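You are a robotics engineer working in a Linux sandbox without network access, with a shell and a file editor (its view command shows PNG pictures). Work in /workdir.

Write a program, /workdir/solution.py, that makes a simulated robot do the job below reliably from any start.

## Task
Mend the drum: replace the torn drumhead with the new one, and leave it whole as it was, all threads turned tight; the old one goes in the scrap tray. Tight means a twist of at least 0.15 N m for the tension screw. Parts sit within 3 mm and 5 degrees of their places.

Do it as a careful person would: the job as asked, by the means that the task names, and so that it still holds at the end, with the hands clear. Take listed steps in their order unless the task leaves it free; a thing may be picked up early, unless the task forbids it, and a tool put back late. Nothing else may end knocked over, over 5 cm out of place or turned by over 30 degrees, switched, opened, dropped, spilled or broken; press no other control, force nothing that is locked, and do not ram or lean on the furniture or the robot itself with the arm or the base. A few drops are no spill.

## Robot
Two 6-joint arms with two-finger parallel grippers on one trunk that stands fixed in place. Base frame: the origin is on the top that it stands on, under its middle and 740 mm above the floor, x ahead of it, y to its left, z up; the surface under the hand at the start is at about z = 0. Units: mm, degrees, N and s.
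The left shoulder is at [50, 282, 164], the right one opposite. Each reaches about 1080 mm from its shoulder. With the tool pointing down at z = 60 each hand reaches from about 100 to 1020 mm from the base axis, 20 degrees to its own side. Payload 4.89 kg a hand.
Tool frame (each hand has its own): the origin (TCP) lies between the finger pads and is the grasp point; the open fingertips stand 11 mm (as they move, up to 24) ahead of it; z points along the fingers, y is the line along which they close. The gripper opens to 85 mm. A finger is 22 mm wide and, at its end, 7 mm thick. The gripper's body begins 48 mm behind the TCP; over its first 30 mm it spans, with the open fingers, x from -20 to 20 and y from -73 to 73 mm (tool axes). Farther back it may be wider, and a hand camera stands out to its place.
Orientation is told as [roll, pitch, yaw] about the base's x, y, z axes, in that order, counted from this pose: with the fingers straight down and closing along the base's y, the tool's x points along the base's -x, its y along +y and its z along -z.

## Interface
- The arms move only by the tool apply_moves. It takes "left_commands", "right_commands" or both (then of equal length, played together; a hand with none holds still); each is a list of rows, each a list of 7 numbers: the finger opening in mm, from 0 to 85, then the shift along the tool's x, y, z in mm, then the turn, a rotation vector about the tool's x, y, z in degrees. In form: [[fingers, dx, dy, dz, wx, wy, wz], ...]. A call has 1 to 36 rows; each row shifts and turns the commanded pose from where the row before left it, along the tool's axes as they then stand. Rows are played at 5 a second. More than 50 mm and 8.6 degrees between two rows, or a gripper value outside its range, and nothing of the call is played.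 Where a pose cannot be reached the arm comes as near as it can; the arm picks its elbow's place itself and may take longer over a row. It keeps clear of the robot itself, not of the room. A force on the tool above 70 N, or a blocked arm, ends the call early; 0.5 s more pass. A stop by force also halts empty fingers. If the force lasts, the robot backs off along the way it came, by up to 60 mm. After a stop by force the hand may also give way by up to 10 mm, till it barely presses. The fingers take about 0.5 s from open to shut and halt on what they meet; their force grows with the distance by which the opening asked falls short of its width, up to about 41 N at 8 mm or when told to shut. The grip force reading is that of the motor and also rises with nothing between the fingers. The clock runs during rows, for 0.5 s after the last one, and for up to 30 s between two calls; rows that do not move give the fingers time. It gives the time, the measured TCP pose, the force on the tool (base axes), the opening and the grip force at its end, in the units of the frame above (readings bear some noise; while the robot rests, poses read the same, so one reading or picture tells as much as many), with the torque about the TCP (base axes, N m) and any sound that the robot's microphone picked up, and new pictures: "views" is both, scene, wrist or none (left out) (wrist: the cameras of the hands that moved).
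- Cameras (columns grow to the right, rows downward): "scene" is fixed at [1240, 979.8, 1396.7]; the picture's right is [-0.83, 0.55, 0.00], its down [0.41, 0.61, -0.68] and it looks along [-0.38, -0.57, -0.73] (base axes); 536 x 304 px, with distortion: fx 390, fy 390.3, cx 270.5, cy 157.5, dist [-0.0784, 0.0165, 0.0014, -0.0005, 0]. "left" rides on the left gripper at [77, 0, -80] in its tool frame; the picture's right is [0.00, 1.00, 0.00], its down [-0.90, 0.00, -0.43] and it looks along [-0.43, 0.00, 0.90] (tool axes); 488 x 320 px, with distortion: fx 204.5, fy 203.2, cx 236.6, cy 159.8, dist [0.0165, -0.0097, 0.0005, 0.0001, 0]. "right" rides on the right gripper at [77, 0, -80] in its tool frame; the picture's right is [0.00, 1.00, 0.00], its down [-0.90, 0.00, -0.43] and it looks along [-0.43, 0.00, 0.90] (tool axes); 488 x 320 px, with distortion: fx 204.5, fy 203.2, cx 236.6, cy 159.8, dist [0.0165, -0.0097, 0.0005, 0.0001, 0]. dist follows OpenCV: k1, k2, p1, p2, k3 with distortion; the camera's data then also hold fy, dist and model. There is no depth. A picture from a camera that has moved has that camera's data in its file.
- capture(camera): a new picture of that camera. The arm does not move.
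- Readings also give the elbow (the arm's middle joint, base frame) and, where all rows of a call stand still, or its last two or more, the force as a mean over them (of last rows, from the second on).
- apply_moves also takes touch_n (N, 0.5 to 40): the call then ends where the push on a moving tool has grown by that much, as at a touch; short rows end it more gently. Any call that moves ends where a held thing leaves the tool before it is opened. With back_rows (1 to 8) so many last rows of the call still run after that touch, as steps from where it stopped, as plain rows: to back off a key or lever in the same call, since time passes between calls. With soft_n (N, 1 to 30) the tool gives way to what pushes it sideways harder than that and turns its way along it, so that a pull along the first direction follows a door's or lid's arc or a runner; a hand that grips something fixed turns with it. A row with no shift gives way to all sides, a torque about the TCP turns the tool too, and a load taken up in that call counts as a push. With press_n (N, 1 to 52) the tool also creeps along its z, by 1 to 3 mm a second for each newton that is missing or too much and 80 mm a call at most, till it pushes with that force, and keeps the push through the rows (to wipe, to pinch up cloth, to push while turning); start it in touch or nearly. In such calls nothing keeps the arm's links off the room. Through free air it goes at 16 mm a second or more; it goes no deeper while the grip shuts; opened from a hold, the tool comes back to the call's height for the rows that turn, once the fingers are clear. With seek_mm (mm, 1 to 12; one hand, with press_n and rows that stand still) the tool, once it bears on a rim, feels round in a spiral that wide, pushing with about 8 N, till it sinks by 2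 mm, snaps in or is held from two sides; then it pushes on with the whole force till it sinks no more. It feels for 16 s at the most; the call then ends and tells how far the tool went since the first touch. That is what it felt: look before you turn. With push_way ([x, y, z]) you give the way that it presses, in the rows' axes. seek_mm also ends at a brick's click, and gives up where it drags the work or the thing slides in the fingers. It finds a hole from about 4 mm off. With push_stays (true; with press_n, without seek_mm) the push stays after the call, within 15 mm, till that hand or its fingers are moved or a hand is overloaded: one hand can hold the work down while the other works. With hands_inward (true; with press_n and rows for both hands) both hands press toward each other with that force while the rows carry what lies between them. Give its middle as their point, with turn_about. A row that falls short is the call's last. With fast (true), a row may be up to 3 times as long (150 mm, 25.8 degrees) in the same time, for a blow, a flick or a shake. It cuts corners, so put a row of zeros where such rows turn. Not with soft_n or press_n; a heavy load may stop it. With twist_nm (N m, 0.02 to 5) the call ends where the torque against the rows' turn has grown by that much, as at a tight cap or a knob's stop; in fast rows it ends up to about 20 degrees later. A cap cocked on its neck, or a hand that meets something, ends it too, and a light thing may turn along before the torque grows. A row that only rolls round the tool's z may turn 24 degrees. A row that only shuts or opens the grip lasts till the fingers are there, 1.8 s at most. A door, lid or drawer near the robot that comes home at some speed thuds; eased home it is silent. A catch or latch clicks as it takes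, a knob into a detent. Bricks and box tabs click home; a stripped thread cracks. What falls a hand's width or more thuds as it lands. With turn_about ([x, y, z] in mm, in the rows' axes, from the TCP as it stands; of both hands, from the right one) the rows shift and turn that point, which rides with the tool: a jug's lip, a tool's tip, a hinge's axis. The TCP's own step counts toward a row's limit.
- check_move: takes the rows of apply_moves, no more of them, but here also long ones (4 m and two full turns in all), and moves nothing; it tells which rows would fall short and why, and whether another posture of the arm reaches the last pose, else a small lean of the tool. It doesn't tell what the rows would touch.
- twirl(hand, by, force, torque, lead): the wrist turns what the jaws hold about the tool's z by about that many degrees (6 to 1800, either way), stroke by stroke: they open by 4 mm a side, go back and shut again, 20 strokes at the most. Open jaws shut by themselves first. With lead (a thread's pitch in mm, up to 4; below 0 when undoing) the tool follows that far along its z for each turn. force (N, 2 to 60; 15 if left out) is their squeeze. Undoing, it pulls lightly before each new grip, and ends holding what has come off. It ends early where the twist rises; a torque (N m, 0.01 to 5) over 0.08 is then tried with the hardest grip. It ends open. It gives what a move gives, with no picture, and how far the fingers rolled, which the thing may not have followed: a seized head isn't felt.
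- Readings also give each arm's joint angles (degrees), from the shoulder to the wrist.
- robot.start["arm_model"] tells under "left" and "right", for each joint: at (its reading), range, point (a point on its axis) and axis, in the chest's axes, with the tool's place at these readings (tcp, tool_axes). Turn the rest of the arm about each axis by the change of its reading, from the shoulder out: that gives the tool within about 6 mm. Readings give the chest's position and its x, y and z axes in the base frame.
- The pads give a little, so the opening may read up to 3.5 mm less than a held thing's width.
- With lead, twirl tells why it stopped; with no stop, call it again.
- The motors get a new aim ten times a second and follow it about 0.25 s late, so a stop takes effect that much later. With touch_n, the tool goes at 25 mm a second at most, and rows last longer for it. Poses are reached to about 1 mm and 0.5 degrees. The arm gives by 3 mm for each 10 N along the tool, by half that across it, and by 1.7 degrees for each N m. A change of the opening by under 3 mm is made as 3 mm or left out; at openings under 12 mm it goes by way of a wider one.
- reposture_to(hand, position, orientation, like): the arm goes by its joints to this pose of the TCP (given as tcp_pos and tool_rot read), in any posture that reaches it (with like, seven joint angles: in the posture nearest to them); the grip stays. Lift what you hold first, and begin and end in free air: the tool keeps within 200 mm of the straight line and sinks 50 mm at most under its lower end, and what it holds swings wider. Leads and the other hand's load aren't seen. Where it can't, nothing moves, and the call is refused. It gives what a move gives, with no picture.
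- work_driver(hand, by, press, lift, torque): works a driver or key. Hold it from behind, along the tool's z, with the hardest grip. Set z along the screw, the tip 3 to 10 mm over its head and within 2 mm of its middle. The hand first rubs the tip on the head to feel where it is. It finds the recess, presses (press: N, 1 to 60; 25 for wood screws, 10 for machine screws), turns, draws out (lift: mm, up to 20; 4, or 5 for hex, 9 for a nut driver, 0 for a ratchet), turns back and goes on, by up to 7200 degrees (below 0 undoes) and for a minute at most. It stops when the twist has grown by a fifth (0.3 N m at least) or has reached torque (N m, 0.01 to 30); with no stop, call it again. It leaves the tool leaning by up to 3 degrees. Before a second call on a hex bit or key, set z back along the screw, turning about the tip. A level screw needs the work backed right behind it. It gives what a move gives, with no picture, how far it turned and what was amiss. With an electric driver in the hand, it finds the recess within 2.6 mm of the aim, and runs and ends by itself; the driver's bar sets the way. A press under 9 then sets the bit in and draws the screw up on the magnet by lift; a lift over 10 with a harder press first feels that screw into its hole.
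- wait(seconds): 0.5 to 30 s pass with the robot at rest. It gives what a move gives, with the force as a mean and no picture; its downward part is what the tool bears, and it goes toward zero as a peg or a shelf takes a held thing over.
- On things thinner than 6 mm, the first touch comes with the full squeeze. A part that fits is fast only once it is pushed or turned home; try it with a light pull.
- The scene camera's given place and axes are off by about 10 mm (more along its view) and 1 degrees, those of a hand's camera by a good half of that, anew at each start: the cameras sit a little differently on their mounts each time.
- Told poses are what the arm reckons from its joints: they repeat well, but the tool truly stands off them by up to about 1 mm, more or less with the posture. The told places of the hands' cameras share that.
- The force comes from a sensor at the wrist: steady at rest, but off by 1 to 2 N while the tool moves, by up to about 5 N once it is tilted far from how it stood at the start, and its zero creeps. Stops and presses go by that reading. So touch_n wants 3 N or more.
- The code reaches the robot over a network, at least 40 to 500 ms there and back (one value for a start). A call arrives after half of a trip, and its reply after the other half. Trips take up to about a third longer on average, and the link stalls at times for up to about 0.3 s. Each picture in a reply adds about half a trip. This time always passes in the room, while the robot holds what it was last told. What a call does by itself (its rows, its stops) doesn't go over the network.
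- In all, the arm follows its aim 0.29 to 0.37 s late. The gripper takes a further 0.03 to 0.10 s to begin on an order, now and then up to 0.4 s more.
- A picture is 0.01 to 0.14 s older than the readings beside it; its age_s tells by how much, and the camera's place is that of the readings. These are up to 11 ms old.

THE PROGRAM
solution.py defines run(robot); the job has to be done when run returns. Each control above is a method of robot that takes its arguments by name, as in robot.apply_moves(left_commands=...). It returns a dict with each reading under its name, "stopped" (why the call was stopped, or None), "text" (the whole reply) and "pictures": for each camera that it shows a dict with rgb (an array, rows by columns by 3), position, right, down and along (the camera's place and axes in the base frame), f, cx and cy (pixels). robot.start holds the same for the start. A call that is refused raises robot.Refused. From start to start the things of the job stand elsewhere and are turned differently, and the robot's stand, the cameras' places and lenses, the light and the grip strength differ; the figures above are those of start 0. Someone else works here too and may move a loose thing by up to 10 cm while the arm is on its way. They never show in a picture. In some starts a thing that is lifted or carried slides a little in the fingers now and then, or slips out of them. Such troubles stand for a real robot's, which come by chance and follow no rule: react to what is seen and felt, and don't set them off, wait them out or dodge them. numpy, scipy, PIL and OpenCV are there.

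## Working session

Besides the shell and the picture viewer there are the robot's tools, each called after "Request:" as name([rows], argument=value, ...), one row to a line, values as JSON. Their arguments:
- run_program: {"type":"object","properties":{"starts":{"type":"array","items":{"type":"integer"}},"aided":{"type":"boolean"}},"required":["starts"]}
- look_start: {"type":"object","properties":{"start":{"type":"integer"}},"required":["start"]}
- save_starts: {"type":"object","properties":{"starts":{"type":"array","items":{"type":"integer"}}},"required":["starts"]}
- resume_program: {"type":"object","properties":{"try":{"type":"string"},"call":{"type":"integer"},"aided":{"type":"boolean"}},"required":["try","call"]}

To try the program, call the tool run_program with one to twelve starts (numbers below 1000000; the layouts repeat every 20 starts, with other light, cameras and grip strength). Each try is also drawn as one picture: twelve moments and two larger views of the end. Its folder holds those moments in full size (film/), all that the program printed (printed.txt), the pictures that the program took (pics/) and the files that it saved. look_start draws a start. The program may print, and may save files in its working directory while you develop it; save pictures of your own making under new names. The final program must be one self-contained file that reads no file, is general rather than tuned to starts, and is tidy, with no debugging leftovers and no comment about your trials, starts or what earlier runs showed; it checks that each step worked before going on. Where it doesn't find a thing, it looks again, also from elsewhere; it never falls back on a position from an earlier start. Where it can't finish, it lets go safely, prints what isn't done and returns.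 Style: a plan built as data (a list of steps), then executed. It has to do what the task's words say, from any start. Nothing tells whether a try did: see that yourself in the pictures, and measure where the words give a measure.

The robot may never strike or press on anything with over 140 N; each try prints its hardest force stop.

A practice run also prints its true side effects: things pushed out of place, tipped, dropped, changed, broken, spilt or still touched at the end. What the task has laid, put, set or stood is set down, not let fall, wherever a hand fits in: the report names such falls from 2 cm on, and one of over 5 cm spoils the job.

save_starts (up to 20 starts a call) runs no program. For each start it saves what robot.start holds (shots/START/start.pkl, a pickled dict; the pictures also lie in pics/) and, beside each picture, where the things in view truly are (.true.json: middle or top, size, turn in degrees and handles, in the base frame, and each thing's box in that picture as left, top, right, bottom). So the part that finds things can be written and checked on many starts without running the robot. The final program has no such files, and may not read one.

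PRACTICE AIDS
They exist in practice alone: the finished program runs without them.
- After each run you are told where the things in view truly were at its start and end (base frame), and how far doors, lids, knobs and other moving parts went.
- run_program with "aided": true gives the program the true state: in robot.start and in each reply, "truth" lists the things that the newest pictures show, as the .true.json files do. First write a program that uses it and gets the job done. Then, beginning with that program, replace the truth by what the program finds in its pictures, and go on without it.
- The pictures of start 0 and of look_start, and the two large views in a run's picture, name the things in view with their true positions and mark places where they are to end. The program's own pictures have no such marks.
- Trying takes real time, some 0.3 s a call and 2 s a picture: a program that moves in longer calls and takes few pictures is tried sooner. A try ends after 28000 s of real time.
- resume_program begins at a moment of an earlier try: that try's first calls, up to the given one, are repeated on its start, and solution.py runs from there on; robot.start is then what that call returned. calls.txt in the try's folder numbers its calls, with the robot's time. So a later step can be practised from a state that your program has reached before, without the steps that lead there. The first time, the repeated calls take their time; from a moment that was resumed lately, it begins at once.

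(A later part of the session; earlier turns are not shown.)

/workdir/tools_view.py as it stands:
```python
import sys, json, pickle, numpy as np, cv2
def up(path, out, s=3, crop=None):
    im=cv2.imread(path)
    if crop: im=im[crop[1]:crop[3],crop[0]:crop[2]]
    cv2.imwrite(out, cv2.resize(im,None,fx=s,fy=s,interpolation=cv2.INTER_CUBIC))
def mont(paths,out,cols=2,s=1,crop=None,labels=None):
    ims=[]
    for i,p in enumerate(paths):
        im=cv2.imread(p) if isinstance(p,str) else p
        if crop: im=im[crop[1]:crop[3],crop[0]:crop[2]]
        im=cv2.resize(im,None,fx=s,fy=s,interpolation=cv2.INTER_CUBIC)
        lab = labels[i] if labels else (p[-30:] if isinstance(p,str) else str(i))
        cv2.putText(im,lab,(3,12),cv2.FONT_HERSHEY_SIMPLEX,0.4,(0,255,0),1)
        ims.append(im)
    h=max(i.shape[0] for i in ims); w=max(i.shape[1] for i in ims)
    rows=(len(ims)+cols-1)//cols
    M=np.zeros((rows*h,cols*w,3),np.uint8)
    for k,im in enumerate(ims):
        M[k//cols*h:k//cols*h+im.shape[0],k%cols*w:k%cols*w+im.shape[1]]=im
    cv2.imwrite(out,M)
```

```bash
cd /workdir; sed -n 480,800p src/f_job.py
```

```text
        return [arm for arm in self.arms if rooms[arm] >= min(5.0, max(rooms.values()))]

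    def choose_pick(self, k, head, way, posture):
        """The hand and the pick for a fallen screw: one that can stand it up, or else the plainest that has room."""
        def worth(choice):
            arm, pick = choice
            effort = np.abs([pick.along, pick.short, wrap(pick.turn, 90), pick.roll, pick.slant]) @ [4, 10, 6, 10, 2]
            effort = effort if posture is LYING_SCREW else -4 * pick.slant
            failures = sum(apart(head, point) < 30 and pick[:4] == old[:4] for point, old in self.failed_picks)
            failures += sum(apart(head, point) < 30 and pick[:3] == old[:3] for point, old in self.failed_picks)
            return min(self.picking_room(arm, head, way, pick, edges), 6.0) - effort / 100 - 2 * failures

        edges = self.top_edges(head[2] - 5)
        best = max(((arm, STANDING_UP) for arm in self.parkers(k)), key=worth)
        if posture is not LYING_SCREW or worth(best) < 1:
            best = max(itertools.product(self.arms, PICKS[posture]), key=worth)
        if worth(best) < -25:
            raise Trouble("no hand has room at the fallen screw")
        return best

    def pick_up_screw(self, k, head, way, posture):
        """Take a fallen screw. Unless the hand can then stand it up, it is laid down where there is more room."""
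        if gaps_on_table(head, self.places)["tray"] < 80:
            self.measure(self.nearest_hand(head), "tray")
        arm, pick = self.choose_pick(k, head, way, posture)
        p = picking_pose(arm, head, way, pick)
        self.holder = arm
        self.failed_picks.append((head, pick))
        self.stow(self.other(arm))
        self.approach(arm, raised(p, p[2] + 14), pick.width + 12)
        if not arm.go(p if posture is STANDING_SCREW else raised(p, p[2] - 5), step=GENTLY, touch_n=4):
            arm.shift([0, 0, 1.5])
        arm.grasp("screw", pick.width / 4, 30.0)
        self.screws[k], self.tip = "hand", None
        if not arm.shift([0, 0, 40], step=5, touch_n=GUARD):
            arm.shift(22 * heading(bearing(head - self.places["drum"])) - 2 * UP, step=3)
            if not arm.shift([0, 0, 40], step=5, touch_n=GUARD):
                raise Trouble("the screw is caught where it lies")
        self.failed_picks.pop()
        if posture is UPENDED_SCREW:
            pick = TOPPLING if pick.slant else pick
        elif posture is STANDING_SCREW:
            self.tip = self.find_tip(arm)
        elif pick == STANDING_UP:
            self.tip = self.find_tip(arm, STOOD_UP_LEAN)
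        if self.tip is None:
            self.lay_screw_down(k, pick)

    def lay_screw_down(self, k, pick):
        """Lower the held screw onto the bare table, turned so that it can be stood up from there."""
        def room(point, way):
            now = self.picking_room(arm, point, way, pick, edges)
            if now < 5:
                return now - 100
            return min(now, max(min(self.picking_room(parker, point, way + turn, STANDING_UP, edges)
                                    for turn in (-15, 15)) for parker in parkers))

        arm, parkers, edges = self.holder, self.parkers(k), self.top_edges(0)
        points = [np.array([x, y, 12.5]) for x in np.arange(300, 630, 25) for y in np.arange(-480, 500, 25)]
        gaps = np.array([min(*gaps_on_table(point, self.places).values(), 80) for point in points])
        costs = np.array([apart(point, self.places["stand"]) for point in points]) - 10 * gaps
        best = (-100.0,)
        for index, way in itertools.product(np.argsort(costs)[:40], range(0, 360, 30)):
            best = max(best, (room(points[index], way), index, way))
            if best[0] > 12:
                break
        if best[0] < -95:
            raise Trouble("there is no free place for the screw")
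        p = picking_pose(arm, points[best[1]], best[2], pick)
        self.approach(arm, raised(p, p[2] + SCREW_LENGTH))
        arm.go(raised(p, p[2] - 8), step=GENTLY, touch_n=4)
        arm.fingers(arm.opening + 14)
        self.screws[k] = "astray"

    # ------------------------------------------------------------ putting screws in

    def put_in_screw(self, k):
        """Take a screw from the stand and start it in its lug.

        After a setback it first goes back to the stand, and a hoop that it may have pushed round is laid on afresh.
        """
        def room(arm):
            at_lug = self.upright_room(arm, self.lug(k), SCREW_GRIP)
            return min(at_lug, self.upright_room(arm, self.hole(j), PARKED_TOP), 30.0)

        self.take_out_screw(k)
        if not self.ears_over_lugs:
            self.put_hoop_back()
        j = self.hole_of[k]
        arm = max(self.arms, key=room)
        self.measure_stand(arm, j)
        self.holder, self.screws[k], self.tip = arm, "astray", None
        self.approach(arm, self.hole_pose(arm, j, PARKED_TOP - SCREW_LENGTH, hanging_tip(0)), SCREW_OPENING)
        self.grip_screw(arm)
        self.screws[k] = "hand"
        arm.shift([0, 0, 45], step=10)
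        self.start_screw(arm, k)

    def find_shell(self, arm):
        """The place of the shell under the hoop: by its screws, or else by how the hoop was laid on it."""
        view = self.measure(arm, "drum")
        shell = self.places["drum"] + self.hoop_offset
        heads = [SCREW.put(LUGS[k], self.tops[k]) for k, where in self.screws.items() if where == "drum"]
        return refine([view], sum(heads, Shape(period=90)), shell)[0] if len(heads) > 1 else shell

    def start_screw(self, arm, k):
        """Bring the held screw through its ear into its lug, and turn it in by one turn."""
        self.tip = self.find_tip(arm)
        if self.tip is None or lean_of(self.tip):
            raise Trouble("the screw hangs askew in the fingers")
        lug = spot(self.find_shell(arm), LUGS[k])
        yaw = arm.mid_yaw(lug) + STROKE / 2
        self.approach(arm, tip_pose(self.tip, at(self.lug(k), EAR_TOP + 14), yaw))
        unloaded = arm.rest()
        lug += self.feel_in(arm, self.lug(k), LUG_TOP + 14, 4) / 2
        through_ear, self.ears_over_lugs = arm.aim, "drum" in self.screws.values()
        if not any(self.try_thread(arm, lug + offset, yaw, unloaded) for offset in ROUND_ABOUT[:7]):
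            arm.go(raised(arm.aim, through_ear[2]), through_ear, step=3)
            self.tip = None
            raise Trouble("the screw does not find its thread")
        self.screws[k], self.tops[k] = "drum", LOOSE_TOP
        unloaded = self.regrip(arm, pose(at(point_of(arm.pose, self.tip), SCREW_GRIP), yaw))
        self.turn(arm, k, -STROKE, twist_nm=0.1)
        if not self.holds_fast(arm, unloaded):
            self.screws[k], self.tip = "hand", None
            raise Trouble("the screw has not taken the thread")
        self.ears_over_lugs = True
        arm.fingers(SCREW_OPENING)

    def try_thread(self, arm, point, yaw, unloaded):
        """Set the held screw down at a point, let the lug's mouth centre it, and turn it. True if it has caught."""
        clear = at(point_of(arm.aim, self.tip), LUG_TOP + 5)
        arm.go(tip_pose(self.tip, clear, arm.aim[5]), tip_pose(self.tip, clear, yaw))
        short = self.touch_down(arm, point, LOOSE_TOP - SCREW_LENGTH - 2)
        if short < -2:
            return False
        if short > 3:
            self.play({arm: [arm.aim] * 6}, press_n=4, soft_n=1)
            arm.trust_readings(1.0)
        arm.go(tip_pose(self.tip, point_of(arm.aim, self.tip), yaw - 60), press_n=4)
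        arm.trust_readings(1.0)
        return self.holds_fast(arm, unloaded)

    def run_screw_down(self, k, step=23.5, twist=0.1):
        """Turn a screw in until it bears on the hoop. Gives the hand, and the pose at which its strokes begin."""
        arm = max(self.arms, key=lambda arm: min(self.upright_room(arm, self.lug(k), SCREW_GRIP), 30.0))
        start = self.over_screw(arm, k, -1)
        self.grip_screw(arm)
        for _ in range(10):
            if not self.turn(arm, k, -STROKE, step, twist_nm=twist):
                arm.fingers(SCREW_OPENING)
                return arm, start
            self.regrip(arm, start)
        raise Trouble("the screw turns without going down")

    def tighten_screw(self, k):
        arm, start = self.run_screw_down(k, 12.0, 0.08)
        arm.roll(start[5])
        arm.rest()
        unloaded = arm.twist
        self.grip_screw(arm)
        for _ in range(40):
            self.turn(arm, k, -2.5 if arm.twist - unloaded > 0.06 else -4.0)
            if arm.twist - unloaded > TIGHT:
                return arm.fingers(SCREW_OPENING)
        raise Trouble("the screw does not get tight")

    # ------------------------------------------------------------ the hoop

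    def hoop_pose(self, arm, hold, place, z, tilt=LEVEL):
        """The pose in which the fingers straddle the hoop's wall between two ears."""
        out, frame = place[2] + hold.angle, turned([*tilt, 0])
        tips = at(place, z) + frame @ (HOOP_WALL * heading(out) + HOOP_GRIP * UP)
        rot = frame @ axes(pose(tips, out + hold.turn)) @ turned([0, hold.slant, 0])
        return arm.fit(pose_from(tips - FINGERTIP * rot[:, 2], rot, out + hold.turn))

    def hoop_room(self, arm, hold, *stations):
        """The room that a hand has for carrying the hoop from one station (place, height, tilt) to another."""
        poses, load = [self.hoop_pose(arm, hold, *station) for station in stations], hoop_load(hold)
        room = min(self.room(arm, q) for q in np.linspace(poses[0], self.aloft(arm, poses[0], load), 4))
        unladen = min(self.room(arm, self.aloft(arm, p)) for p in poses)
        if min(room, unladen) < 0:
            return min(room, unladen)
        start = self.drawn_clear(arm, poses[0], load)
        passed = [start] + [q for p in poses[1:] for q in np.linspace(p, self.aloft(arm, p, load), 4)]
        straight_up = min(self.room(arm, q, load) for q in np.linspace(poses[0], raised(poses[0], start[2]), 4))
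        room = min(room, max(straight_up, 6.5), *(self.room(arm, q, load) for q in passed))
        return room if room < 0 or len(poses) == 1 or self.way(arm, start, poses[-1], load) else 0.0

    def choose_hoop_hold(self, *stations, holds=None):
        """The hand and the hold with most room for carrying the hoop, and that room."""
        holds = holds or itertools.product(self.arms, PLAIN_HOLDS)
        choices = [(arm, hold, min(self.hoop_room(arm, hold, *stations), 25.0)) for arm, hold in holds]
        return max(choices, key=BY_ROOM)

    def holds_on_fallen_hoop(self, station):
        """The hands and holds that best take the hoop as it lies: clear of other things, and not leaning much."""
        def worth(choice):
            arm, hold = choice
            p = self.hoop_pose(arm, hold, *station)
            room = min(room_for_hand(p, HOOP_OPENING, edges[np.linalg.norm(edges - p[:3], axis=1) < 200]), 8.0)
            room = min(room, self.hoop_room(arm, hold, station)) if room > -5 else room
            return room - (np.hypot(*p[3:5]) + 0.5 * abs(hold.slant) + abs(wrap(hold.angle - 45, 90))) / 40

        edges = self.top_edges(0)
        ranked = [(worth(choice), choice) for choice in itertools.product(self.arms, ALL_HOLDS)]
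        ranked.sort(key=BY_SCORE, reverse=True)
        if ranked[0][0] < -5:
            raise Trouble("no hand has room at the fallen hoop")
        return [choice for value, choice in ranked[:10] if value > ranked[0][0] - 1]

    def grip_hoop(self, arm, hold, *station):
        self.stow(self.other(arm))
        p = self.hoop_pose(arm, hold, *station)
        self.approach(arm, p - np.r_[25 * axes(p)[:, 2], 0, 0, 0], HOOP_OPENING)
        if not arm.go(p, touch_n=GUARD) and np.linalg.norm(arm.pose[:3] - p[:3]) > 4:
            raise Trouble("the fingers met something at the hoop")
        arm.settle(arm.aim)
        arm.grasp("hoop", 1.5, 8.0)

    def clearing_shift(self, station):
        """How the hoop must be drawn aside so that it catches under no lug and no head's rim when it is lifted."""
        points, shift = LOOSE_HOOP.put(*station).points, np.zeros(3)
        eaves = [("drum", 108, RIM_ON_DRUM)] + [("new head", 93, RIM_ON_STAND)] * (self.new_head == "stand")
        for name, radius, height in eaves:
            below = points[points[:, 2] < height + 3, :2] - self.places[name][:2]
            overlap = radius - np.linalg.norm(below, axis=1).min(initial=radius)
            shift += overlap * heading(bearing(station[0] - self.places[name]))
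        return shift

    def lift_hoop(self, arm, hold, *station):
        self.grip_hoop(arm, hold, *station)
        arm.load = hoop_load(hold)
        self.holder, self.hold, self.hoop = arm, hold, "hand"
        aside = arm.aim + np.r_[self.clearing_shift(station) + 5 * UP, 0, 0, 0]
        arm.go(aside, raised(aside, aside[2] + 25), step=5)
        arm.go(self.aloft(arm, arm.aim, arm.load), self.drawn_clear(arm, arm.aim, arm.load))

    def lower_hoop(self, arm, z):
        """Lower the held hoop until it rests. Gives how much higher than z that is."""
        rest = self.hoop_pose(arm, self.hold, self.patch, z)[2]
        if arm.go(raised(arm.aim, min(arm.aim[2], rest + 24)), touch_n=GUARD):
            arm.go(raised(arm.aim, rest - 5), step=GENTLY, touch_n=GUARD)
        return arm.pose[2] - rest

    def free_patch(self, station, holds=None):
        """A patch of the table for the hoop that looks bare, with a hand and a hold that bring it there."""
        source, at_source = station[0], self.choose_hoop_hold(station, holds=holds)[2]
        points = [np.array([x, y, 0.0]) for x in np.arange(200, 640, 15) for y in np.arange(-600, 600, 15)]
        gaps = np.array([min(*gaps_on_table(point, self.places).values(), 130) for point in points])
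        cramped = [max(0, *(290 - apart(point, arm.base) for arm in self.arms)) for point in points]
        costs = 0.2 * np.array(cramped) + 0.01 * np.array([apart(point, source) for point in points]) - gaps
        tried, seen = [], []
        for spacing, index in itertools.product((25, 5), np.argsort(costs)):
            point = points[index]
            if gaps[index] < 100 or any(apart(point, other) < spacing for other in tried):
                continue
            tried.append(point)
            best = (None, None, -np.inf)
            for turn in (0, -45, 45, -90, 90) + (-135, 135, 180) * bool(holds):
                place = at(point, source[2] + turn)
                best = max(best, (*self.choose_hoop_hold(station, (place, 0.0), holds=holds), place), key=BY_ROOM)
                if best[2] > min(15, at_source - 1):
                    break
            arm, hold, room, place = best
            if room > min(6, at_source - 1):
                seen.append((clutter(self.look(arm, point, 260), point, 100), place, arm, hold))
            if len(seen) > 2 or seen and seen[-1][0] < 0.004:
                break
        if not seen:
            raise Trouble("there is no free place for the hoop")
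        return min(seen, key=BY_SCORE)[1:]

    def lay_hoop_aside(self):
        """Bring the hoop to a free patch of the table from wherever it is."""
        moves = {"drum": self.take_hoop_off, "hand": self.set_hoop_down, "astray": self.look_for_hoop}
        for _ in range(6):
            if self.hoop == "table":
                return
            moves[self.hoop]()
        raise Trouble("the hoop does not stay on the table")

    def take_hoop_off(self):
        self.patch, arm, hold = self.free_patch((self.places["drum"], HOOP_ON_DRUM))
        self.measure(arm, "drum")
        self.lift_hoop(arm, hold, self.places["drum"], HOOP_ON_DRUM)

    def set_hoop_down(self):
        arm = self.holder
        self.travel(arm, self.hoop_pose(arm, self.hold, self.patch, 0.0))
        self.lower_hoop(arm, 0.0)
        arm.fingers(HOOP_OPENING)
        self.hoop, self.places["hoop"] = "astray", self.patch
        self.measure(arm, "hoop")
        self.hoop = "table"

    def look_for_hoop(self):
        """Find the fallen hoop, and pick it up unless it lies flat and clear of everything."""
        shape, station = self.locate("hoop", (LOOSE_HOOP, UPTURNED_HOOP), (self.places["drum"], HOOP_ON_DRUM))
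        if shape is UPTURNED_HOOP:
            raise Trouble("the hoop lies upside down")
        clear = min(gaps_on_table(station[0], self.places).values()) > 100
        if clear and station[1] < 5 and np.hypot(*station[2]) < 4 and self.way_back()[2] > 6:
            self.hoop = "table"
        else:
            self.patch, arm, hold = self.free_patch(station, self.holds_on_fallen_hoop(station))
            self.lift_hoop(arm, hold, *station)

    def way_back(self):
        """The hand, the hold and the room for bringing the hoop back to the drum, and its place as held.

        The hoop goes back as it was, or turned by whole ears where there is no room for that.
        """
        best = (None, None, -np.inf)
        for turn in (0, 90, -90, 180):
            place = self.places["hoop"] + [0, 0, turn]
            way = self.choose_hoop_hold((place, 0.0), (self.places["drum"], HOOP_ON_DRUM))
            best = max(best, (*way, place), key=BY_ROOM)
            if best[2] > 7:
                break
        return best
```

```bash
cd /workdir; sed -n 800,1041p src/f_job.py; cat src/dev.py; cat res.py
```

```text
        return best

    def check_hold(self, arm):
        """See from the ear under the camera how the hoop has turned in the fingers."""
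        best = (0.0, 0.0)
        for aside in (0, 15, 15):
            if aside:
                arm.shift(aside * heading(bearing(self.places["drum"] - arm.aim[:3])))
            view, now = self.view(arm), arm.pose
            out = now[5] - self.hold.turn
            place = at(now[:3] - HOOP_WALL * heading(out), out - self.hold.angle)
            ear = min((spot(place, lug) for lug in LUGS), key=lambda point: apart(point, view.camera()[0]))
            agreement, seen = pinpoint(view, EAR, ear, now[2] - FINGERTIP - HOOP_GRIP - 1)
            if abs(apart(seen, place) - apart(ear, place)) < 4:
                best = max(best, (agreement, wrap(bearing(seen - place) - bearing(ear - place))))
            if best[0] > 0.42:
                break
        if best[0] < 0.33:
            raise Trouble("the hoop hangs askew in the fingers")
        self.hold = self.hold._replace(angle=self.hold.angle - best[1])

    def put_hoop_back(self):
        self.lay_hoop_aside()
        arm, hold, _, self.places["hoop"] = self.way_back()
        view = self.measure(arm, "drum")
        head = self.places["drum"]
        shell = refine([view], (LUG_TOPS + wall(85, RIM_ON_DRUM, HOOP_ON_DRUM + 9)).repeating(90), head)[0]
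        goal = at(shell + 0.3 * (head - shell), shell[2])
        self.hoop, self.patch = "astray", self.places["hoop"]
        self.measure(arm, "hoop")
        if apart(self.places["hoop"], self.patch) > 15:
            raise Trouble("the hoop has been moved")
        self.patch = self.places["hoop"]
        self.lift_hoop(arm, hold, self.patch, 0.0)
        self.travel(arm, self.hoop_pose(arm, hold, goal, HOOP_ON_DRUM))
        self.check_hold(arm)
        above = self.hoop_pose(arm, self.hold, goal, HOOP_ON_DRUM + 24)
        self.approach(arm, above)
        for offset in ROUND_ABOUT[:7]:
            arm.go(above + np.r_[offset, 0, 0, 0])
            if -4 < self.lower_hoop(arm, HOOP_ON_DRUM) < 6:
                break
            arm.go(raised(arm.aim, above[2]))
        else:
            raise Trouble("the hoop does not go down over the head")
        arm.fingers(HOOP_OPENING)
        self.hoop, self.places["hoop"] = "astray", goal
        self.find(arm, "hoop", HOOP.put([0, 0, 0], HOOP_ON_DRUM) + DOT.put([0, 0, 0], RIM_ON_DRUM))
        if max(apart(spot(self.places["hoop"], lug), spot(shell, lug)) for lug in LUGS) > 3:
            raise Trouble("the hoop's ears are not over the lugs")
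        self.hoop, self.places["drum"], self.hoop_offset = "drum", self.places["hoop"], shell - self.places["hoop"]
        self.ears_over_lugs = True

    # ------------------------------------------------------------ the drumheads

    def forces(self):
        self.play({arm: [arm.aim] * 3 for arm in self.arms})
        return np.array([arm.force for arm in self.arms])

    def squeeze(self, unloaded, line):
        left, right = (self.forces() - unloaded) @ heading(line)
        return (left - right) / 2

    def carry(self, start, end, turn=0.0, step=25.0, **options):
        """Move both hands as one, so that the point between them goes from start to end."""
        count = int(np.ceil(max((np.linalg.norm(end - start) + np.radians(abs(turn)) * 110) / step, abs(turn) / 5, 1)))
        paths = {arm: [] for arm in self.arms}
        for share, arm in itertools.product(np.linspace(0, 1, count + 1)[1:], self.arms):
            rot = turned([0, 0, share * turn])
            point = start + share * (end - start) + rot @ (arm.aim[:3] - start)
            paths[arm].append(pose_from(point, rot @ axes(arm.aim), arm.aim[5] + share * turn))
        return self.play(paths, **options)

    def spread(self, line, by):
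        self.together({arm: arm.aim + np.r_[-arm.side * by * heading(line), 0, 0, 0] for arm in self.arms}, step=2.0)

    def lift_head(self, point, line, slants):
        """Take a drumhead's rim between the two hands and lift it."""
        poses = {arm: arm.fit(clasp_pose(arm, point, point[2], line, slants[arm], 8.0)) for arm in self.arms}
        self.stow(self.left)
        for arm in (self.right, self.left):
            self.travel(arm, poses[arm], CLASP_OPENING)
        if not self.together(poses, touch_n=GUARD):
            raise Trouble("a hand met something beside the drumhead")
        for arm in self.arms:
            arm.settle(poses[arm])
        unloaded = self.forces()
        self.spread(line, -9.5)
        for _ in range(8):
            if self.squeeze(unloaded, line) > 7:
                break
            self.spread(line, -1.0)
        else:
            raise Trouble("the drumhead is not between the hands")
        self.carry(point, at(point, CARRY_HEIGHT), step=8)
        if self.squeeze(unloaded, line) < 3:
            raise Trouble("the drumhead has left the hands")

    def release_head(self, line):
        self.spread(line, 8.0)
        self.together({arm: self.aloft(arm, arm.aim) for arm in self.arms}, step=20)
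        for arm in self.arms:
            arm.trust_readings(1.0)

    def scrap_old_head(self):
        self.measure(self.left, "tray")
        tray = self.places["tray"]
        if self.old_head == "drum":
            self.measure(self.right, "drum")
            source = at(self.places["drum"], RIM_ON_DRUM)
        else:
            source = at(*self.locate("old head", [HEAD], (tray, RIM_IN_TRAY))[1][:2])
        if apart(source, tray) > 20 or source[2] > TRAY_TOP:
            target = at(tray, RIM_IN_TRAY + 2)
            slants = list(itertools.product((0, 10, -10), (0, 10, -10), (0, -180)))
            first, last, slants = plan_clasp(self.arms, self.places, source, target, slants, tray[2] + 45)
            self.old_head, self.places["old head"] = "astray", at(source, 0)
            self.lift_head(source, first, slants)
            self.places["old head"] = at(tray, 0)
            self.carry(at(source, CARRY_HEIGHT), at(target, CARRY_HEIGHT), last - first)
            self.carry(at(target, CARRY_HEIGHT), target, touch_n=GUARD)
            self.release_head(last)
        self.find(self.left, "old head", HEAD.put([0, 0, 0], RIM_IN_TRAY))
        if apart(self.places["old head"], tray) > 20:
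            raise Trouble("the old head does not lie in the tray")
        self.old_head = "tray"

    def seat_new_head(self):
        if self.new_head == "stand":
            self.measure(self.right, "drum")
            self.measure(self.right, "new head")
            source = at(self.places["new head"], RIM_ON_STAND)
        else:
            source = at(*self.locate("loose head", [HEAD + DOT], (self.places["drum"], RIM_ON_DRUM))[1][:2])
        shell = self.places["drum"]
        target, above = at(shell, RIM_ON_DRUM), at(shell, RIM_ON_DRUM + 24)
        slants = list(itertools.product((0, 10, -10, 20, -20), (0, 10, -10), (-180,)))
        first, last, slants = plan_clasp(self.arms, self.places, source, target, slants)
        self.new_head, self.places["loose head"] = "astray", at(source, 0)
        self.lift_head(source, first, slants)
        self.places["loose head"] = at(shell, 0)
        self.carry(at(source, CARRY_HEIGHT), at(target, CARRY_HEIGHT), last - first)
        self.carry(at(target, CARRY_HEIGHT), above)
        for _ in range(3):
            agreement, _, seen = search(self.view(self.right), DOT, at(target, 0), 10, above[2])
            if agreement < 0.6 or apart(seen, target) < 0.7:
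                break
            self.carry(at(seen, above[2]), above)
        self.carry(above, at(target, RIM_ON_DRUM - 1), step=2)
        self.release_head(last)
        self.find(self.right, "loose head", (HEAD + DOT).put([0, 0, 0], RIM_ON_DRUM))
        if apart(self.places["loose head"], shell) > 3:
            raise Trouble("the new head is not centred on the shell")
        self.new_head = "drum"

    # ------------------------------------------------------------ setbacks and the end

    def clear_hands(self):
        for arm in self.arms:
            self.stow(arm)

    def recover(self):
        """After a setback, bring the hands up. They let go of all but a free part that comes along."""
        for arm in self.arms:
            arm.trust_readings(1.0)
            clear = raised(arm.aim, max(arm.aim[2], TRAVEL_HEIGHT - 30))
            carries = arm.holds and "hand" in (self.hoop, *self.screws.values())
            if not (carries and arm.go(clear, step=3, touch_n=4)):
                if arm.grip == 0:
                    arm.fingers(arm.opening + 14)
                arm.go(clear, step=20)
        if self.holder and not self.holder.holds:
            self.screws = {k: "astray" if where == "hand" else where for k, where in self.screws.items()}
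            if self.hoop == "hand":
                middle = point_of(self.holder.aim, hoop_load(self.hold).mean(axis=0))
                self.hoop, self.places["hoop"] = "astray", at(middle, self.patch[2])

    def give_up(self):
        """Set down whatever is still held, and bring the hands up."""
        self.recover()
        for arm in self.arms:
            if arm.holds:
                arm.go(raised(arm.aim, FINGERTIP + 2), step=3, touch_n=4)
                arm.fingers(arm.opening + 14)
        self.recover()


def hoop_load(hold):
    """Points round the held hoop, in the tool's axes."""
    points = np.array([0.0, np.sign(hold.turn) * HOOP_WALL, HOOP_GRIP - 10]) + 90 * heading(np.arange(0, 360, 20))
    return points @ turned([0, hold.slant, 0]) + FINGERTIP * UP


def clutter(view, point, radius):
    """The share of a round patch of the table in which a picture shows edges."""
    offsets = np.arange(-radius - 12, radius + 13, 3.0)
    flat, covered = view.from_above(point[0] + offsets, point[1] + offsets, 0)
    inside = covered & (np.hypot(*np.meshgrid(offsets, offsets)) < radius)
    grey = np.log(flat.mean(2) + 8)
    detail = np.abs(ndimage.gaussian_filter(grey, 1) - ndimage.gaussian_filter(grey, 3))
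    return (detail[inside] > 0.07).mean() if inside.mean() > 0.3 else 1.0


CROSSWISE = (0, 2, 1, 3)
PLAN = [
    ("find the things", Job.survey),
    ("bring the drum within reach", Job.draw_drum_near),
    *((f"take out screw {k + 1}", Job.take_out_screw, k) for k in CROSSWISE),
    ("lay the hoop aside", Job.lay_hoop_aside),
    ("put the torn head in the scrap tray", Job.scrap_old_head),
    ("seat the new head", Job.seat_new_head),
    ("put the hoop back", Job.put_hoop_back),
    *((f"put in screw {k + 1}", Job.put_in_screw, k) for k in CROSSWISE),
    *((f"run screw {k + 1} down", Job.run_screw_down, k) for k in CROSSWISE),
    *((f"tighten screw {k + 1}", Job.tighten_screw, k) for k in CROSSWISE),
    ("slide the drum back", Job.slide_drum_back),
    ("clear the hands", Job.clear_hands),
]
ATTEMPTS = 5


def attempt(job, name, action, *arguments):
    """Do one step, trying again after a setback. False if it could not be done."""
    for count in range(ATTEMPTS):
        try:
            if count:
                job.recover()
            action(job, *arguments)
            return True
        except (Trouble, job.robot.Refused) as trouble:
            print(f"{name}: {trouble}")
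    return False


def run(robot):
    job = Job(robot)
    for index, step in enumerate(PLAN):
        if not attempt(job, *step):
            attempt(job, "let go", Job.give_up)
            print("Not done:", "; ".join(name for name, *_ in PLAN[index:]))
            return
    print("The drum is mended.")

# ---- development hooks
import pickle, time, traceback
TRUTH={}
class Spy:
    def __init__(s,robot):
        s.r=robot; s.start=robot.start; s.Refused=robot.Refused; s.n=0; s.last=robot.start; s.note(robot.start); s.log=open('log.txt','w'); s.k=0
    def note(s,r):
        new={}
        for t in r.get('truth') or []:
            if 'centre' in t: new.setdefault(t['name'],[]).append(t)
        TRUTH.update(new)
    def say(s,*a): print(*a,file=s.log,flush=True)
    def apply_moves(s,**k):
        L=s.last=s.r.apply_moves(**k); s.n+=1
        ex=[l.replace('the force on the tool changed by as much as was asked','TOUCH').split('; the commanded')[0][:200] for l in L['text'].split('\n') if not l.startswith(('left_','right_','chest','time')) and 'joints allow' not in l and 'so far' not in l]
        for h in('left','right'):
            if h+'_commands' in k:
                s.say(f"#{s.n} t={L['time_s']} {h[0]}",L[h+'_tcp_pos'],L[h+'_tool_rot'],'F',L.get(h+'_mean force',L[h+'_contact_force']),'T',L[h+'_torque'],'o',L[h+'_opening'],L[h+'_grasp_force'],{a:b for a,b in k.items() if 'commands' not in a} or '',*[('!! ' if 'TOUCH' not in e and 'torque grew' not in e else '')+e for e in ex])
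        return L
    def capture(s,camera):
        r=s.r.capture(camera=camera); s.n+=1; s.note(r); s.pic=r
        return r
def r1(a): return np.round(np.asarray(a,float),1).tolist()
_view=Bench.view
def view(self,arm):
    v=_view(self,arm); S=self.robot; name=f'v{S.n:04d}{arm.name[0]}'
    state={k:getattr(self,k,None) for k in('screws','tops','tip','patch','hole_of','hoop','old_head','new_head','places')}
    pickle.dump(dict(pic=v.picture,truth=S.pic.get('truth'),mount=v.mount.copy(),state=state,aim=arm.aim,pose=arm.pose,step=getattr(S,'step','')),open(name+'.pkl','wb'))
    S.say(f'#{S.n} view',name,[(t['name'].split()[-1][-4:] if 'head' not in t['name'] else t['name'][:3],t['centre'],t['yaw'],t['tilt']) for t in S.pic.get('truth') or [] if 'centre' in t and 'leaf' not in t['name'] and t['name']!='drumhead stand'])
    return v
Bench.view=view
_search=search
def search(view,shape,near,reach,lift=0.0):
    f=_search(view,shape,near,reach,lift)
    if reach in(8,10,150): SPY.say('   fit',reach,round(f[0],2),round(f[1],2),r1(f[2]),'was',r1(near))
    return f
_pin=pinpoint
def pinpoint(view,shape,near,lift=0.0):
    f=_pin(view,shape,near,lift); SPY.say('   pin',len(shape.points),round(f[0],2),r1(f[1][:2]),'off',r1(f[1][:2]-near[:2])); return f
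_cal=calibrate
def calibrate(views,marks,starts):
    r=_cal(views,marks,starts); SPY.say('   calibrated',round(r,2),r1(views[0].mount),len(starts)); return r
_pc=plan_clasp
def plan_clasp(*a,**k):
    r=_pc(*a,**k); SPY.say('   clasp',r[0],r[1],list(r[2].values())); return r
_cp=Job.choose_pick
def cp(self,k,head,way,up):
    arm,p=_cp(self,k,head,way,up); SPY.say('   PICK',r1(head),round(way),posture(up),arm.name,tuple(p),'room',round(self.picking_room(arm,head,way,p,self.top_edges(head[2]-5)),1)); return arm,p
Job.choose_pick=cp
_is=Job.inspect_screw
def ins(self,brass):
    r=_is(self,brass); SPY.say('   INSPECT',r1(brass),'->',round(r[0],2),*([r1(r[1]),round(r[2]),posture(r[3])] if len(r)>1 else []),'TRUE',fallen(SPY.pic.get('truth'))); return r
Job.inspect_screw=ins
def posture(s): return {LYING_SCREW:'lying',UPENDED_SCREW:'upended',STANDING_SCREW:'standing'}[s]
def fallen(truth): return [(t['centre'],t['yaw'],t['tilt']) for t in truth or [] if 'screw' in t['name'] and 'stand' not in t['name'] and 'centre' in t and (t['tilt']>12 or min(abs(t['centre'][2]-z) for z in(41,94,99))>3)]
_ftip=Job.find_tip
def ftip(self,*a):
    t=_ftip(self,*a); SPY.say('   TIP',None if t is None else (r1(t),round(lean_of(t)))); return t
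Job.find_tip=ftip
_attempt=attempt
def attempt(job,name,action,*a):
    S=job.robot; S.step=name; S.say('== STEP',name,'call',S.n,{k:r1(v) for k,v in job.places.items()} if 'reach' in name else '')
    pickle.dump(dict(n=S.n,state={k:(getattr(v,'name',v) if k=='holder' else v) for k,v in job.__dict__.items() if k not in('robot','reply','left','right','arms','mounts','failed_picks','hold')},mounts=[job.mounts[x] for x in job.arms]),open('state_'+name.replace(' ','_')+'.pkl','wb'))
    def act(job,*a):
        try: action(job,*a)
        except Exception as e: S.say('!! TROUBLE',repr(e)); raise
    return _attempt(job,name,act,*a)
_run=run
def run(robot):
    global SPY
    SPY=Spy(robot); t0=time.process_time()
    try: _run(SPY)
    except Exception: traceback.print_exc(); SPY.say('!! CRASH',traceback.format_exc())
    print('time',SPY.last['time_s'],'calls',SPY.n,'cpu',round(time.process_time()-t0))
_locate=Job.locate
def centre_of(lie): return at(lie[0],lie[1])+turned([*lie[2],0])@[0,0,10.5]
def true_hoop(): return [(t['centre'],t['yaw'],t['tilt']) for t in TRUTH.get('drum hoop',[])]
def locate(self,name,shapes,scene):
    sh,lie=_locate(self,name,shapes,scene); SPY.say('   LOCATED',name,'upturned' if sh is UPTURNED_HOOP else '',r1(centre_of(lie)),'yaw',round(lie[0][2]),'tilt',r1(lie[2]),round(np.hypot(*lie[2])),'TRUE',true_hoop()); return sh,lie
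Job.locate=locate
_bl=best_lie
def best_lie(views,shape,starts):
    r=_bl(views,shape,starts); SPY.say('   lie',len(shape.points),round(r[0],2),r1(centre_of(r[1])),r1(r[1][2])); return r
_lh=Job.lift_hoop
def lh(self,arm,hold,*st):
    SPY.say('   HOLD',arm.name,tuple(hold),'pose',r1(self.hoop_pose(arm,hold,*st)),'patch',r1(self.patch),'aside',r1(self.clearing_shift(st))); return _lh(self,arm,hold,*st)
Job.lift_hoop=lh
"""res.py RUN 'step' [experiment.py]: build solution.py that goes on from that step; prints the call number"""
import sys,glob,pickle,base64,subprocess,numpy as np
run,step=sys.argv[1:3]
f=glob.glob(f'runs/{run}/state_*{step.replace(" ","_")}*.pkl'); assert len(f)==1,f
d=pickle.load(open(f[0],'rb')); name=f[0].split('state_')[1][:-4].replace('_',' ')
def plain(x):
    if isinstance(x,np.ndarray): return f'np.array({x.tolist()})'
    if isinstance(x,dict): return '{'+','.join(f'{k!r}:{plain(v)}' for k,v in x.items())+'}'
    if isinstance(x,(tuple,list)): return '('+''.join(plain(v)+',' for v in x)+')'
    if isinstance(x,np.generic): return repr(x.item())
    return repr(x)
open('v/resume.py','w').write(f'''
_init=Job.__init__
def init(self,robot):
    _init(self,robot); self.__dict__.update({plain(d['state'])})
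    self.holder=getattr(self,self.holder) if self.holder else None
    for a,m in zip(self.arms,{plain(d['mounts'])}): self.mounts[a][:]=m
    robot.n={d['n']}
Job.__init__=init
PLAN=PLAN[[s[0] for s in PLAN].index({name!r}):]
''')
subprocess.run(['./mk.sh','src/dev.py',*sys.argv[3:],'v/resume.py']); print('call',d['n'])
```

```bash
cd /workdir; cp v/solution_053.py solution.py; cat v/exp_diag.py; ls runs/055_start607 runs/054_start608 runs/053_start607 runs/053_start608 | head -80; cat runs/054_start608/log.txt | head -60; cat runs/055_start607/log.txt | head -40
```

```text
def tell(job,label):
    S=job.robot
    r=S.capture(camera='scene'); T={}
    r2=S.capture(camera='left')
    seen=[]
    for t in (r.get('truth') or [])+(r2.get('truth') or []):
        if 'centre' in t and any(w in t['name'] for w in('drum','screw')) and 'leaf' not in t['name'] and 'stand' not in t['name'] and 'torn' not in t['name']:
            x=(t['name'],t['centre'],t['yaw'],t['tilt'])
            if x not in seen and not('screw' in x[0] and x[1][2]<45): seen.append(x)
    print(label,'pose',r1(job.left.pose),'open',job.left.opening,'F',r1(job.left.force),'T',job.left.read('torque'),'tip',r1(point_of(job.left.pose,hanging_tip(0))))
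    for x in seen: print('    ',x)
def diag(job):
    arm=job.left; arm.grip=0; job.tip=hanging_tip(0)
    print(job.robot.start['text'][:1200])
    yaw=arm.aim[5]
    tell(job,'start')
    job.play({arm:[arm.aim]*6},press_n=4,soft_n=1); print(job.reply['text'].split('chest')[0][:300], job.reply['stopped'])
    arm.trust_readings(1.0); tell(job,'soft')
    arm.go(tip_pose(job.tip,point_of(arm.aim,job.tip),yaw-60),press_n=4); print(job.reply['stopped'])
    arm.trust_readings(1.0); tell(job,'turned')
PLAN=[('diag',diag)]
ATTEMPTS=1
runs/053_start607:
calls.txt
film.png
printed.txt
solution.py

runs/053_start608:
calls.txt
film.png
printed.txt
solution.py

runs/054_start608:
calls.txt
film
film.png
log.txt
pics
printed.txt
solution.py
state_diag.pkl

runs/055_start607:
calls.txt
film
film.png
log.txt
pics
printed.txt
solution.py
state_diag.pkl
== STEP diag call 0 
#3 t=834.0 l [681.5, -150.5, 135.7] [0.2, -0.2, 126.6] F [3.12, 0.75, 0.45] T [0.0, 0.08, 0.0] o 0.0 38.7 {'press_n': 4, 'soft_n': 1} !! stopped in row 6 (left hand): the held thing left the tool
#6 t=836.9 l [681.2, -150.2, 121.2] [0.0, 0.1, 66.7] F [1.0, 0.5, -0.4] T [-0.07, 0.1, 0.01] o 0.0 38.5 {'press_n': 4}
== STEP diag call 0 
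#3 t=830.6 l [687.9, -49.8, 145.6] [0.2, -0.5, 133.1] F [-1.46, 1.2, 2.03] T [0.19, -0.03, 0.01] o 24.8 41.3 {'press_n': 4, 'soft_n': 1}
#6 t=833.2 l [687.7, -49.9, 143.8] [-0.3, 0.0, 73.2] F [-0.4, 0.3, 0.1] T [-0.07, -0.07, 0.02] o 24.4 41.7 {'press_n': 4}
```

```bash
cd /workdir; cat dev/u7.py; cat dev/vis.py; cat ed.py; cat runs/053_start608/printed.txt; cat runs/053_start607/printed.txt; sed -n 300,345p runs/053_start608/calls.txt | cut -c1-200
```

```text
from vis import *
def work(f):
    v=load(f); st=v.d['state']; out=[]
    if st['hoop']!='drum' or not v.truth or not v.d['step'].startswith(('put in','take out','run','tigh')) or 'hand' in st['screws'].values(): return out
    pl=st['places']['drum']; cam=v.camera()[0]
    screws=[np.array(t['centre']) for t in v.truth if t['name']=='tension screw' and 'centre' in t]
    known=[ROUND_SCREW.points+at(s,75) for s in screws if s[2]<50]+[ROUND_TUBE.points+spot(st['places']['stand'],h) for h in HOLES]
    b=None
    for l in LUGS:
        q=at(spot(pl,l),122)
        if apart(cam,q)>75 or cam[2]>380 or not v.covers(v.project(q+26*heading(np.arange(0,360,45)))).all(): continue
        b=brass_in(v,known) if b is None else b
        offsets=np.arange(-26.0,27.0,2); grid=q+np.stack(np.meshgrid(offsets,offsets,0),axis=-1)[:,:,0]
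        share=cv2.remap(b,v.project(grid).astype(np.float32),None,cv2.INTER_LINEAR); c=np.tensordot(share,grid,2)/max(share.sum(),1e-6)
        u,w=np.round(v.project(q)).astype(int); im=np.pad(v.picture['rgb'],((40,40),(40,40),(0,0)))[w+10:w+70,u+10:u+70].copy(); m=np.pad(b,((40,200),(40,40)))[w+10:w+70,u+10:u+70]
        out.append((f[14:],any(apart(s,q)<8 and s[2]>80 for s in screws),share.sum(),apart(c,q),im,m,st['new_head']))
    return out
if __name__=='__main__':
    with ProcessPoolExecutor(2) as ex: R=sum(ex.map(work,sorted(glob.glob('/workdir/runs/04[345]_*/v0*.pkl')),chunksize=20),[])
    for nh in('stand','drum'):
      for p in(True,False):
        A=np.array([r[2:4] for r in R if r[1]==p and r[6]==nh]); 
        if len(A): print(nh,p,len(A),'amount',np.percentile(A[:,0],[0,2,10,50,90,98,100]),'off',np.percentile(A[:,1],[50,90,100]))
    S=sorted([r for r in R if r[1]],key=lambda r:r[2])[:10]+sorted([r for r in R if not r[1]],key=lambda r:-r[2])[:10]+sorted([r for r in R if r[1]],key=lambda r:-r[3])[:10]
    tiles=[]
    for r in S:
        im=r[4][...,::-1].copy(); g=im.copy(); g[r[5]>0]=(0,255,0); t=cv2.resize(np.vstack([im,g]),None,fx=2.3,fy=2.3); cv2.putText(t,f'{r[2]:.0f} {r[3]:.1f}',(2,12),0,0.45,(0,255,255),1); tiles.append(t)
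    cv2.imwrite('/workdir/v/a.png',np.vstack([np.hstack(tiles[i:i+10]) for i in range(0,30,10)]))
import pickle,time,glob,sys,re
sys.path.insert(0,'/workdir')
from tools_view import mont
exec(''.join(open(f).read() for f in sorted(glob.glob('/workdir/src/[a-z]_*.py'))))
from kin import truth
from kin2 import LY
from concurrent.futures import ProcessPoolExecutor
np.set_printoptions(precision=2,suppress=True,linewidth=170)
def load(f,mount=None):
    d=pickle.load(open(f if f.endswith('.pkl') else '/workdir/runs/'+f+'.pkl','rb')); v=View(d['pic'],d.get('mount',np.zeros(6)) if mount is None else mount); v.truth=d.get('truth'); v.d=d; return v
def tru(v,name):
    t=[t for t in v.truth if t['name']==name and 'centre' in t][0]; return np.array([*t['centre'][:2],t['yaw']],float)
TN={'drum':('small drum',45),'new head':('new drumhead',0),'stand':('screw stand',-90),'tray':('scrap tray',0)}
def tp(s,n):
    t=truth(s%20)[TN[n][0]]; return np.array([*t['centre'][:2],t['yaw']+TN[n][1]],float)
def draw(v,shapes,s=3):
    im=cv2.resize(v.picture['rgb'][...,::-1],None,fx=s,fy=s,interpolation=cv2.INTER_CUBIC)
    for sh in shapes:
        for u,ok in zip(v.project(sh.points),v.sees(sh)):
            if ok and abs(u).max()<2000: cv2.circle(im,tuple(np.round((u+.5)*s-.5).astype(int)),1,(0,255,0),-1)
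    return im
STARTS=[1,3,5,6,8,9,10,11,13,17,18,19]
class Rb: start=pickle.load(open('/workdir/shots/0/start.pkl','rb'))
def sub(f,a,b,n=1):
    f='/workdir/src/'+f; s=open(f).read(); assert s.count(a)>=1,(f,a); open(f,'w').write(s.replace(a,b) if n==0 else s.replace(a,b,n))
def span(f,a,b,new):
    f='/workdir/src/'+f; s=open(f).read(); i=s.index(a); j=s.index(b,i); open(f,'w').write(s[:i]+new+s[j:])
put in screw 1: what the left hand held has left its fingers
put in screw 1: the fallen screw was not found
put in screw 1: the fallen screw was not found
put in screw 1: the fallen screw was not found
put in screw 1: the fallen screw was not found
Not done: put in screw 1; put in screw 3; put in screw 2; put in screw 4; run screw 1 down; run screw 3 down; run screw 2 down; run screw 4 down; tighten screw 1; tighten screw 3; tighten screw 2; tighten screw 4; slide the drum back; clear the hands
put in screw 3: the screw does not find its thread
put in screw 3: the screw does not find its thread
put in screw 3: the screw does not find its thread
put in screw 3: the screw does not find its thread
put in screw 3: the screw does not find its thread
Not done: put in screw 3; put in screw 2; put in screw 4; run screw 1 down; run screw 3 down; run screw 2 down; run screw 4 down; tighten screw 1; tighten screw 3; tighten screw 2; tighten screw 4; slide the drum back; clear the hands
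300 752.9 s capture
301 755.5 s apply_moves
302 763.2 s apply_moves
303 764.3 s apply_moves
304 766.1 s apply_moves
305 767.6 s apply_moves
306 769.6 s apply_moves
307 771.3 s apply_moves
308 775.5 s apply_moves
309 775.7 s capture
310 777.2 s apply_moves
311 778.5 s apply_moves
312 779.6 s apply_moves
313 780.7 s apply_moves
314 785.5 s apply_moves
315 786.9 s apply_moves
316 789.0 s apply_moves
317 789.2 s capture
318 791.9 s apply_moves
319 792.0 s capture
320 794.1 s apply_moves
321 800.8 s apply_moves
322 802.2 s apply_moves
323 804.1 s apply_moves
324 806.5 s apply_moves
325 806.7 s capture
326 809.7 s apply_moves
327 809.9 s capture
328 812.5 s apply_moves
329 812.6 s capture
330 818.9 s apply_moves
331 821.5 s apply_moves
332 823.0 s apply_moves
333 827.6 s apply_moves
334 828.9 s apply_moves
335 831.5 s apply_moves
336 833.4 s apply_moves
337 834.8 s apply_moves
338 836.5 s apply_moves
339 837.5 s apply_moves
340 843.4 s apply_moves
341 843.5 s capture
342 846.1 s apply_moves
343 846.3 s capture
344 848.9 s apply_moves
345 849.1 s capture
```

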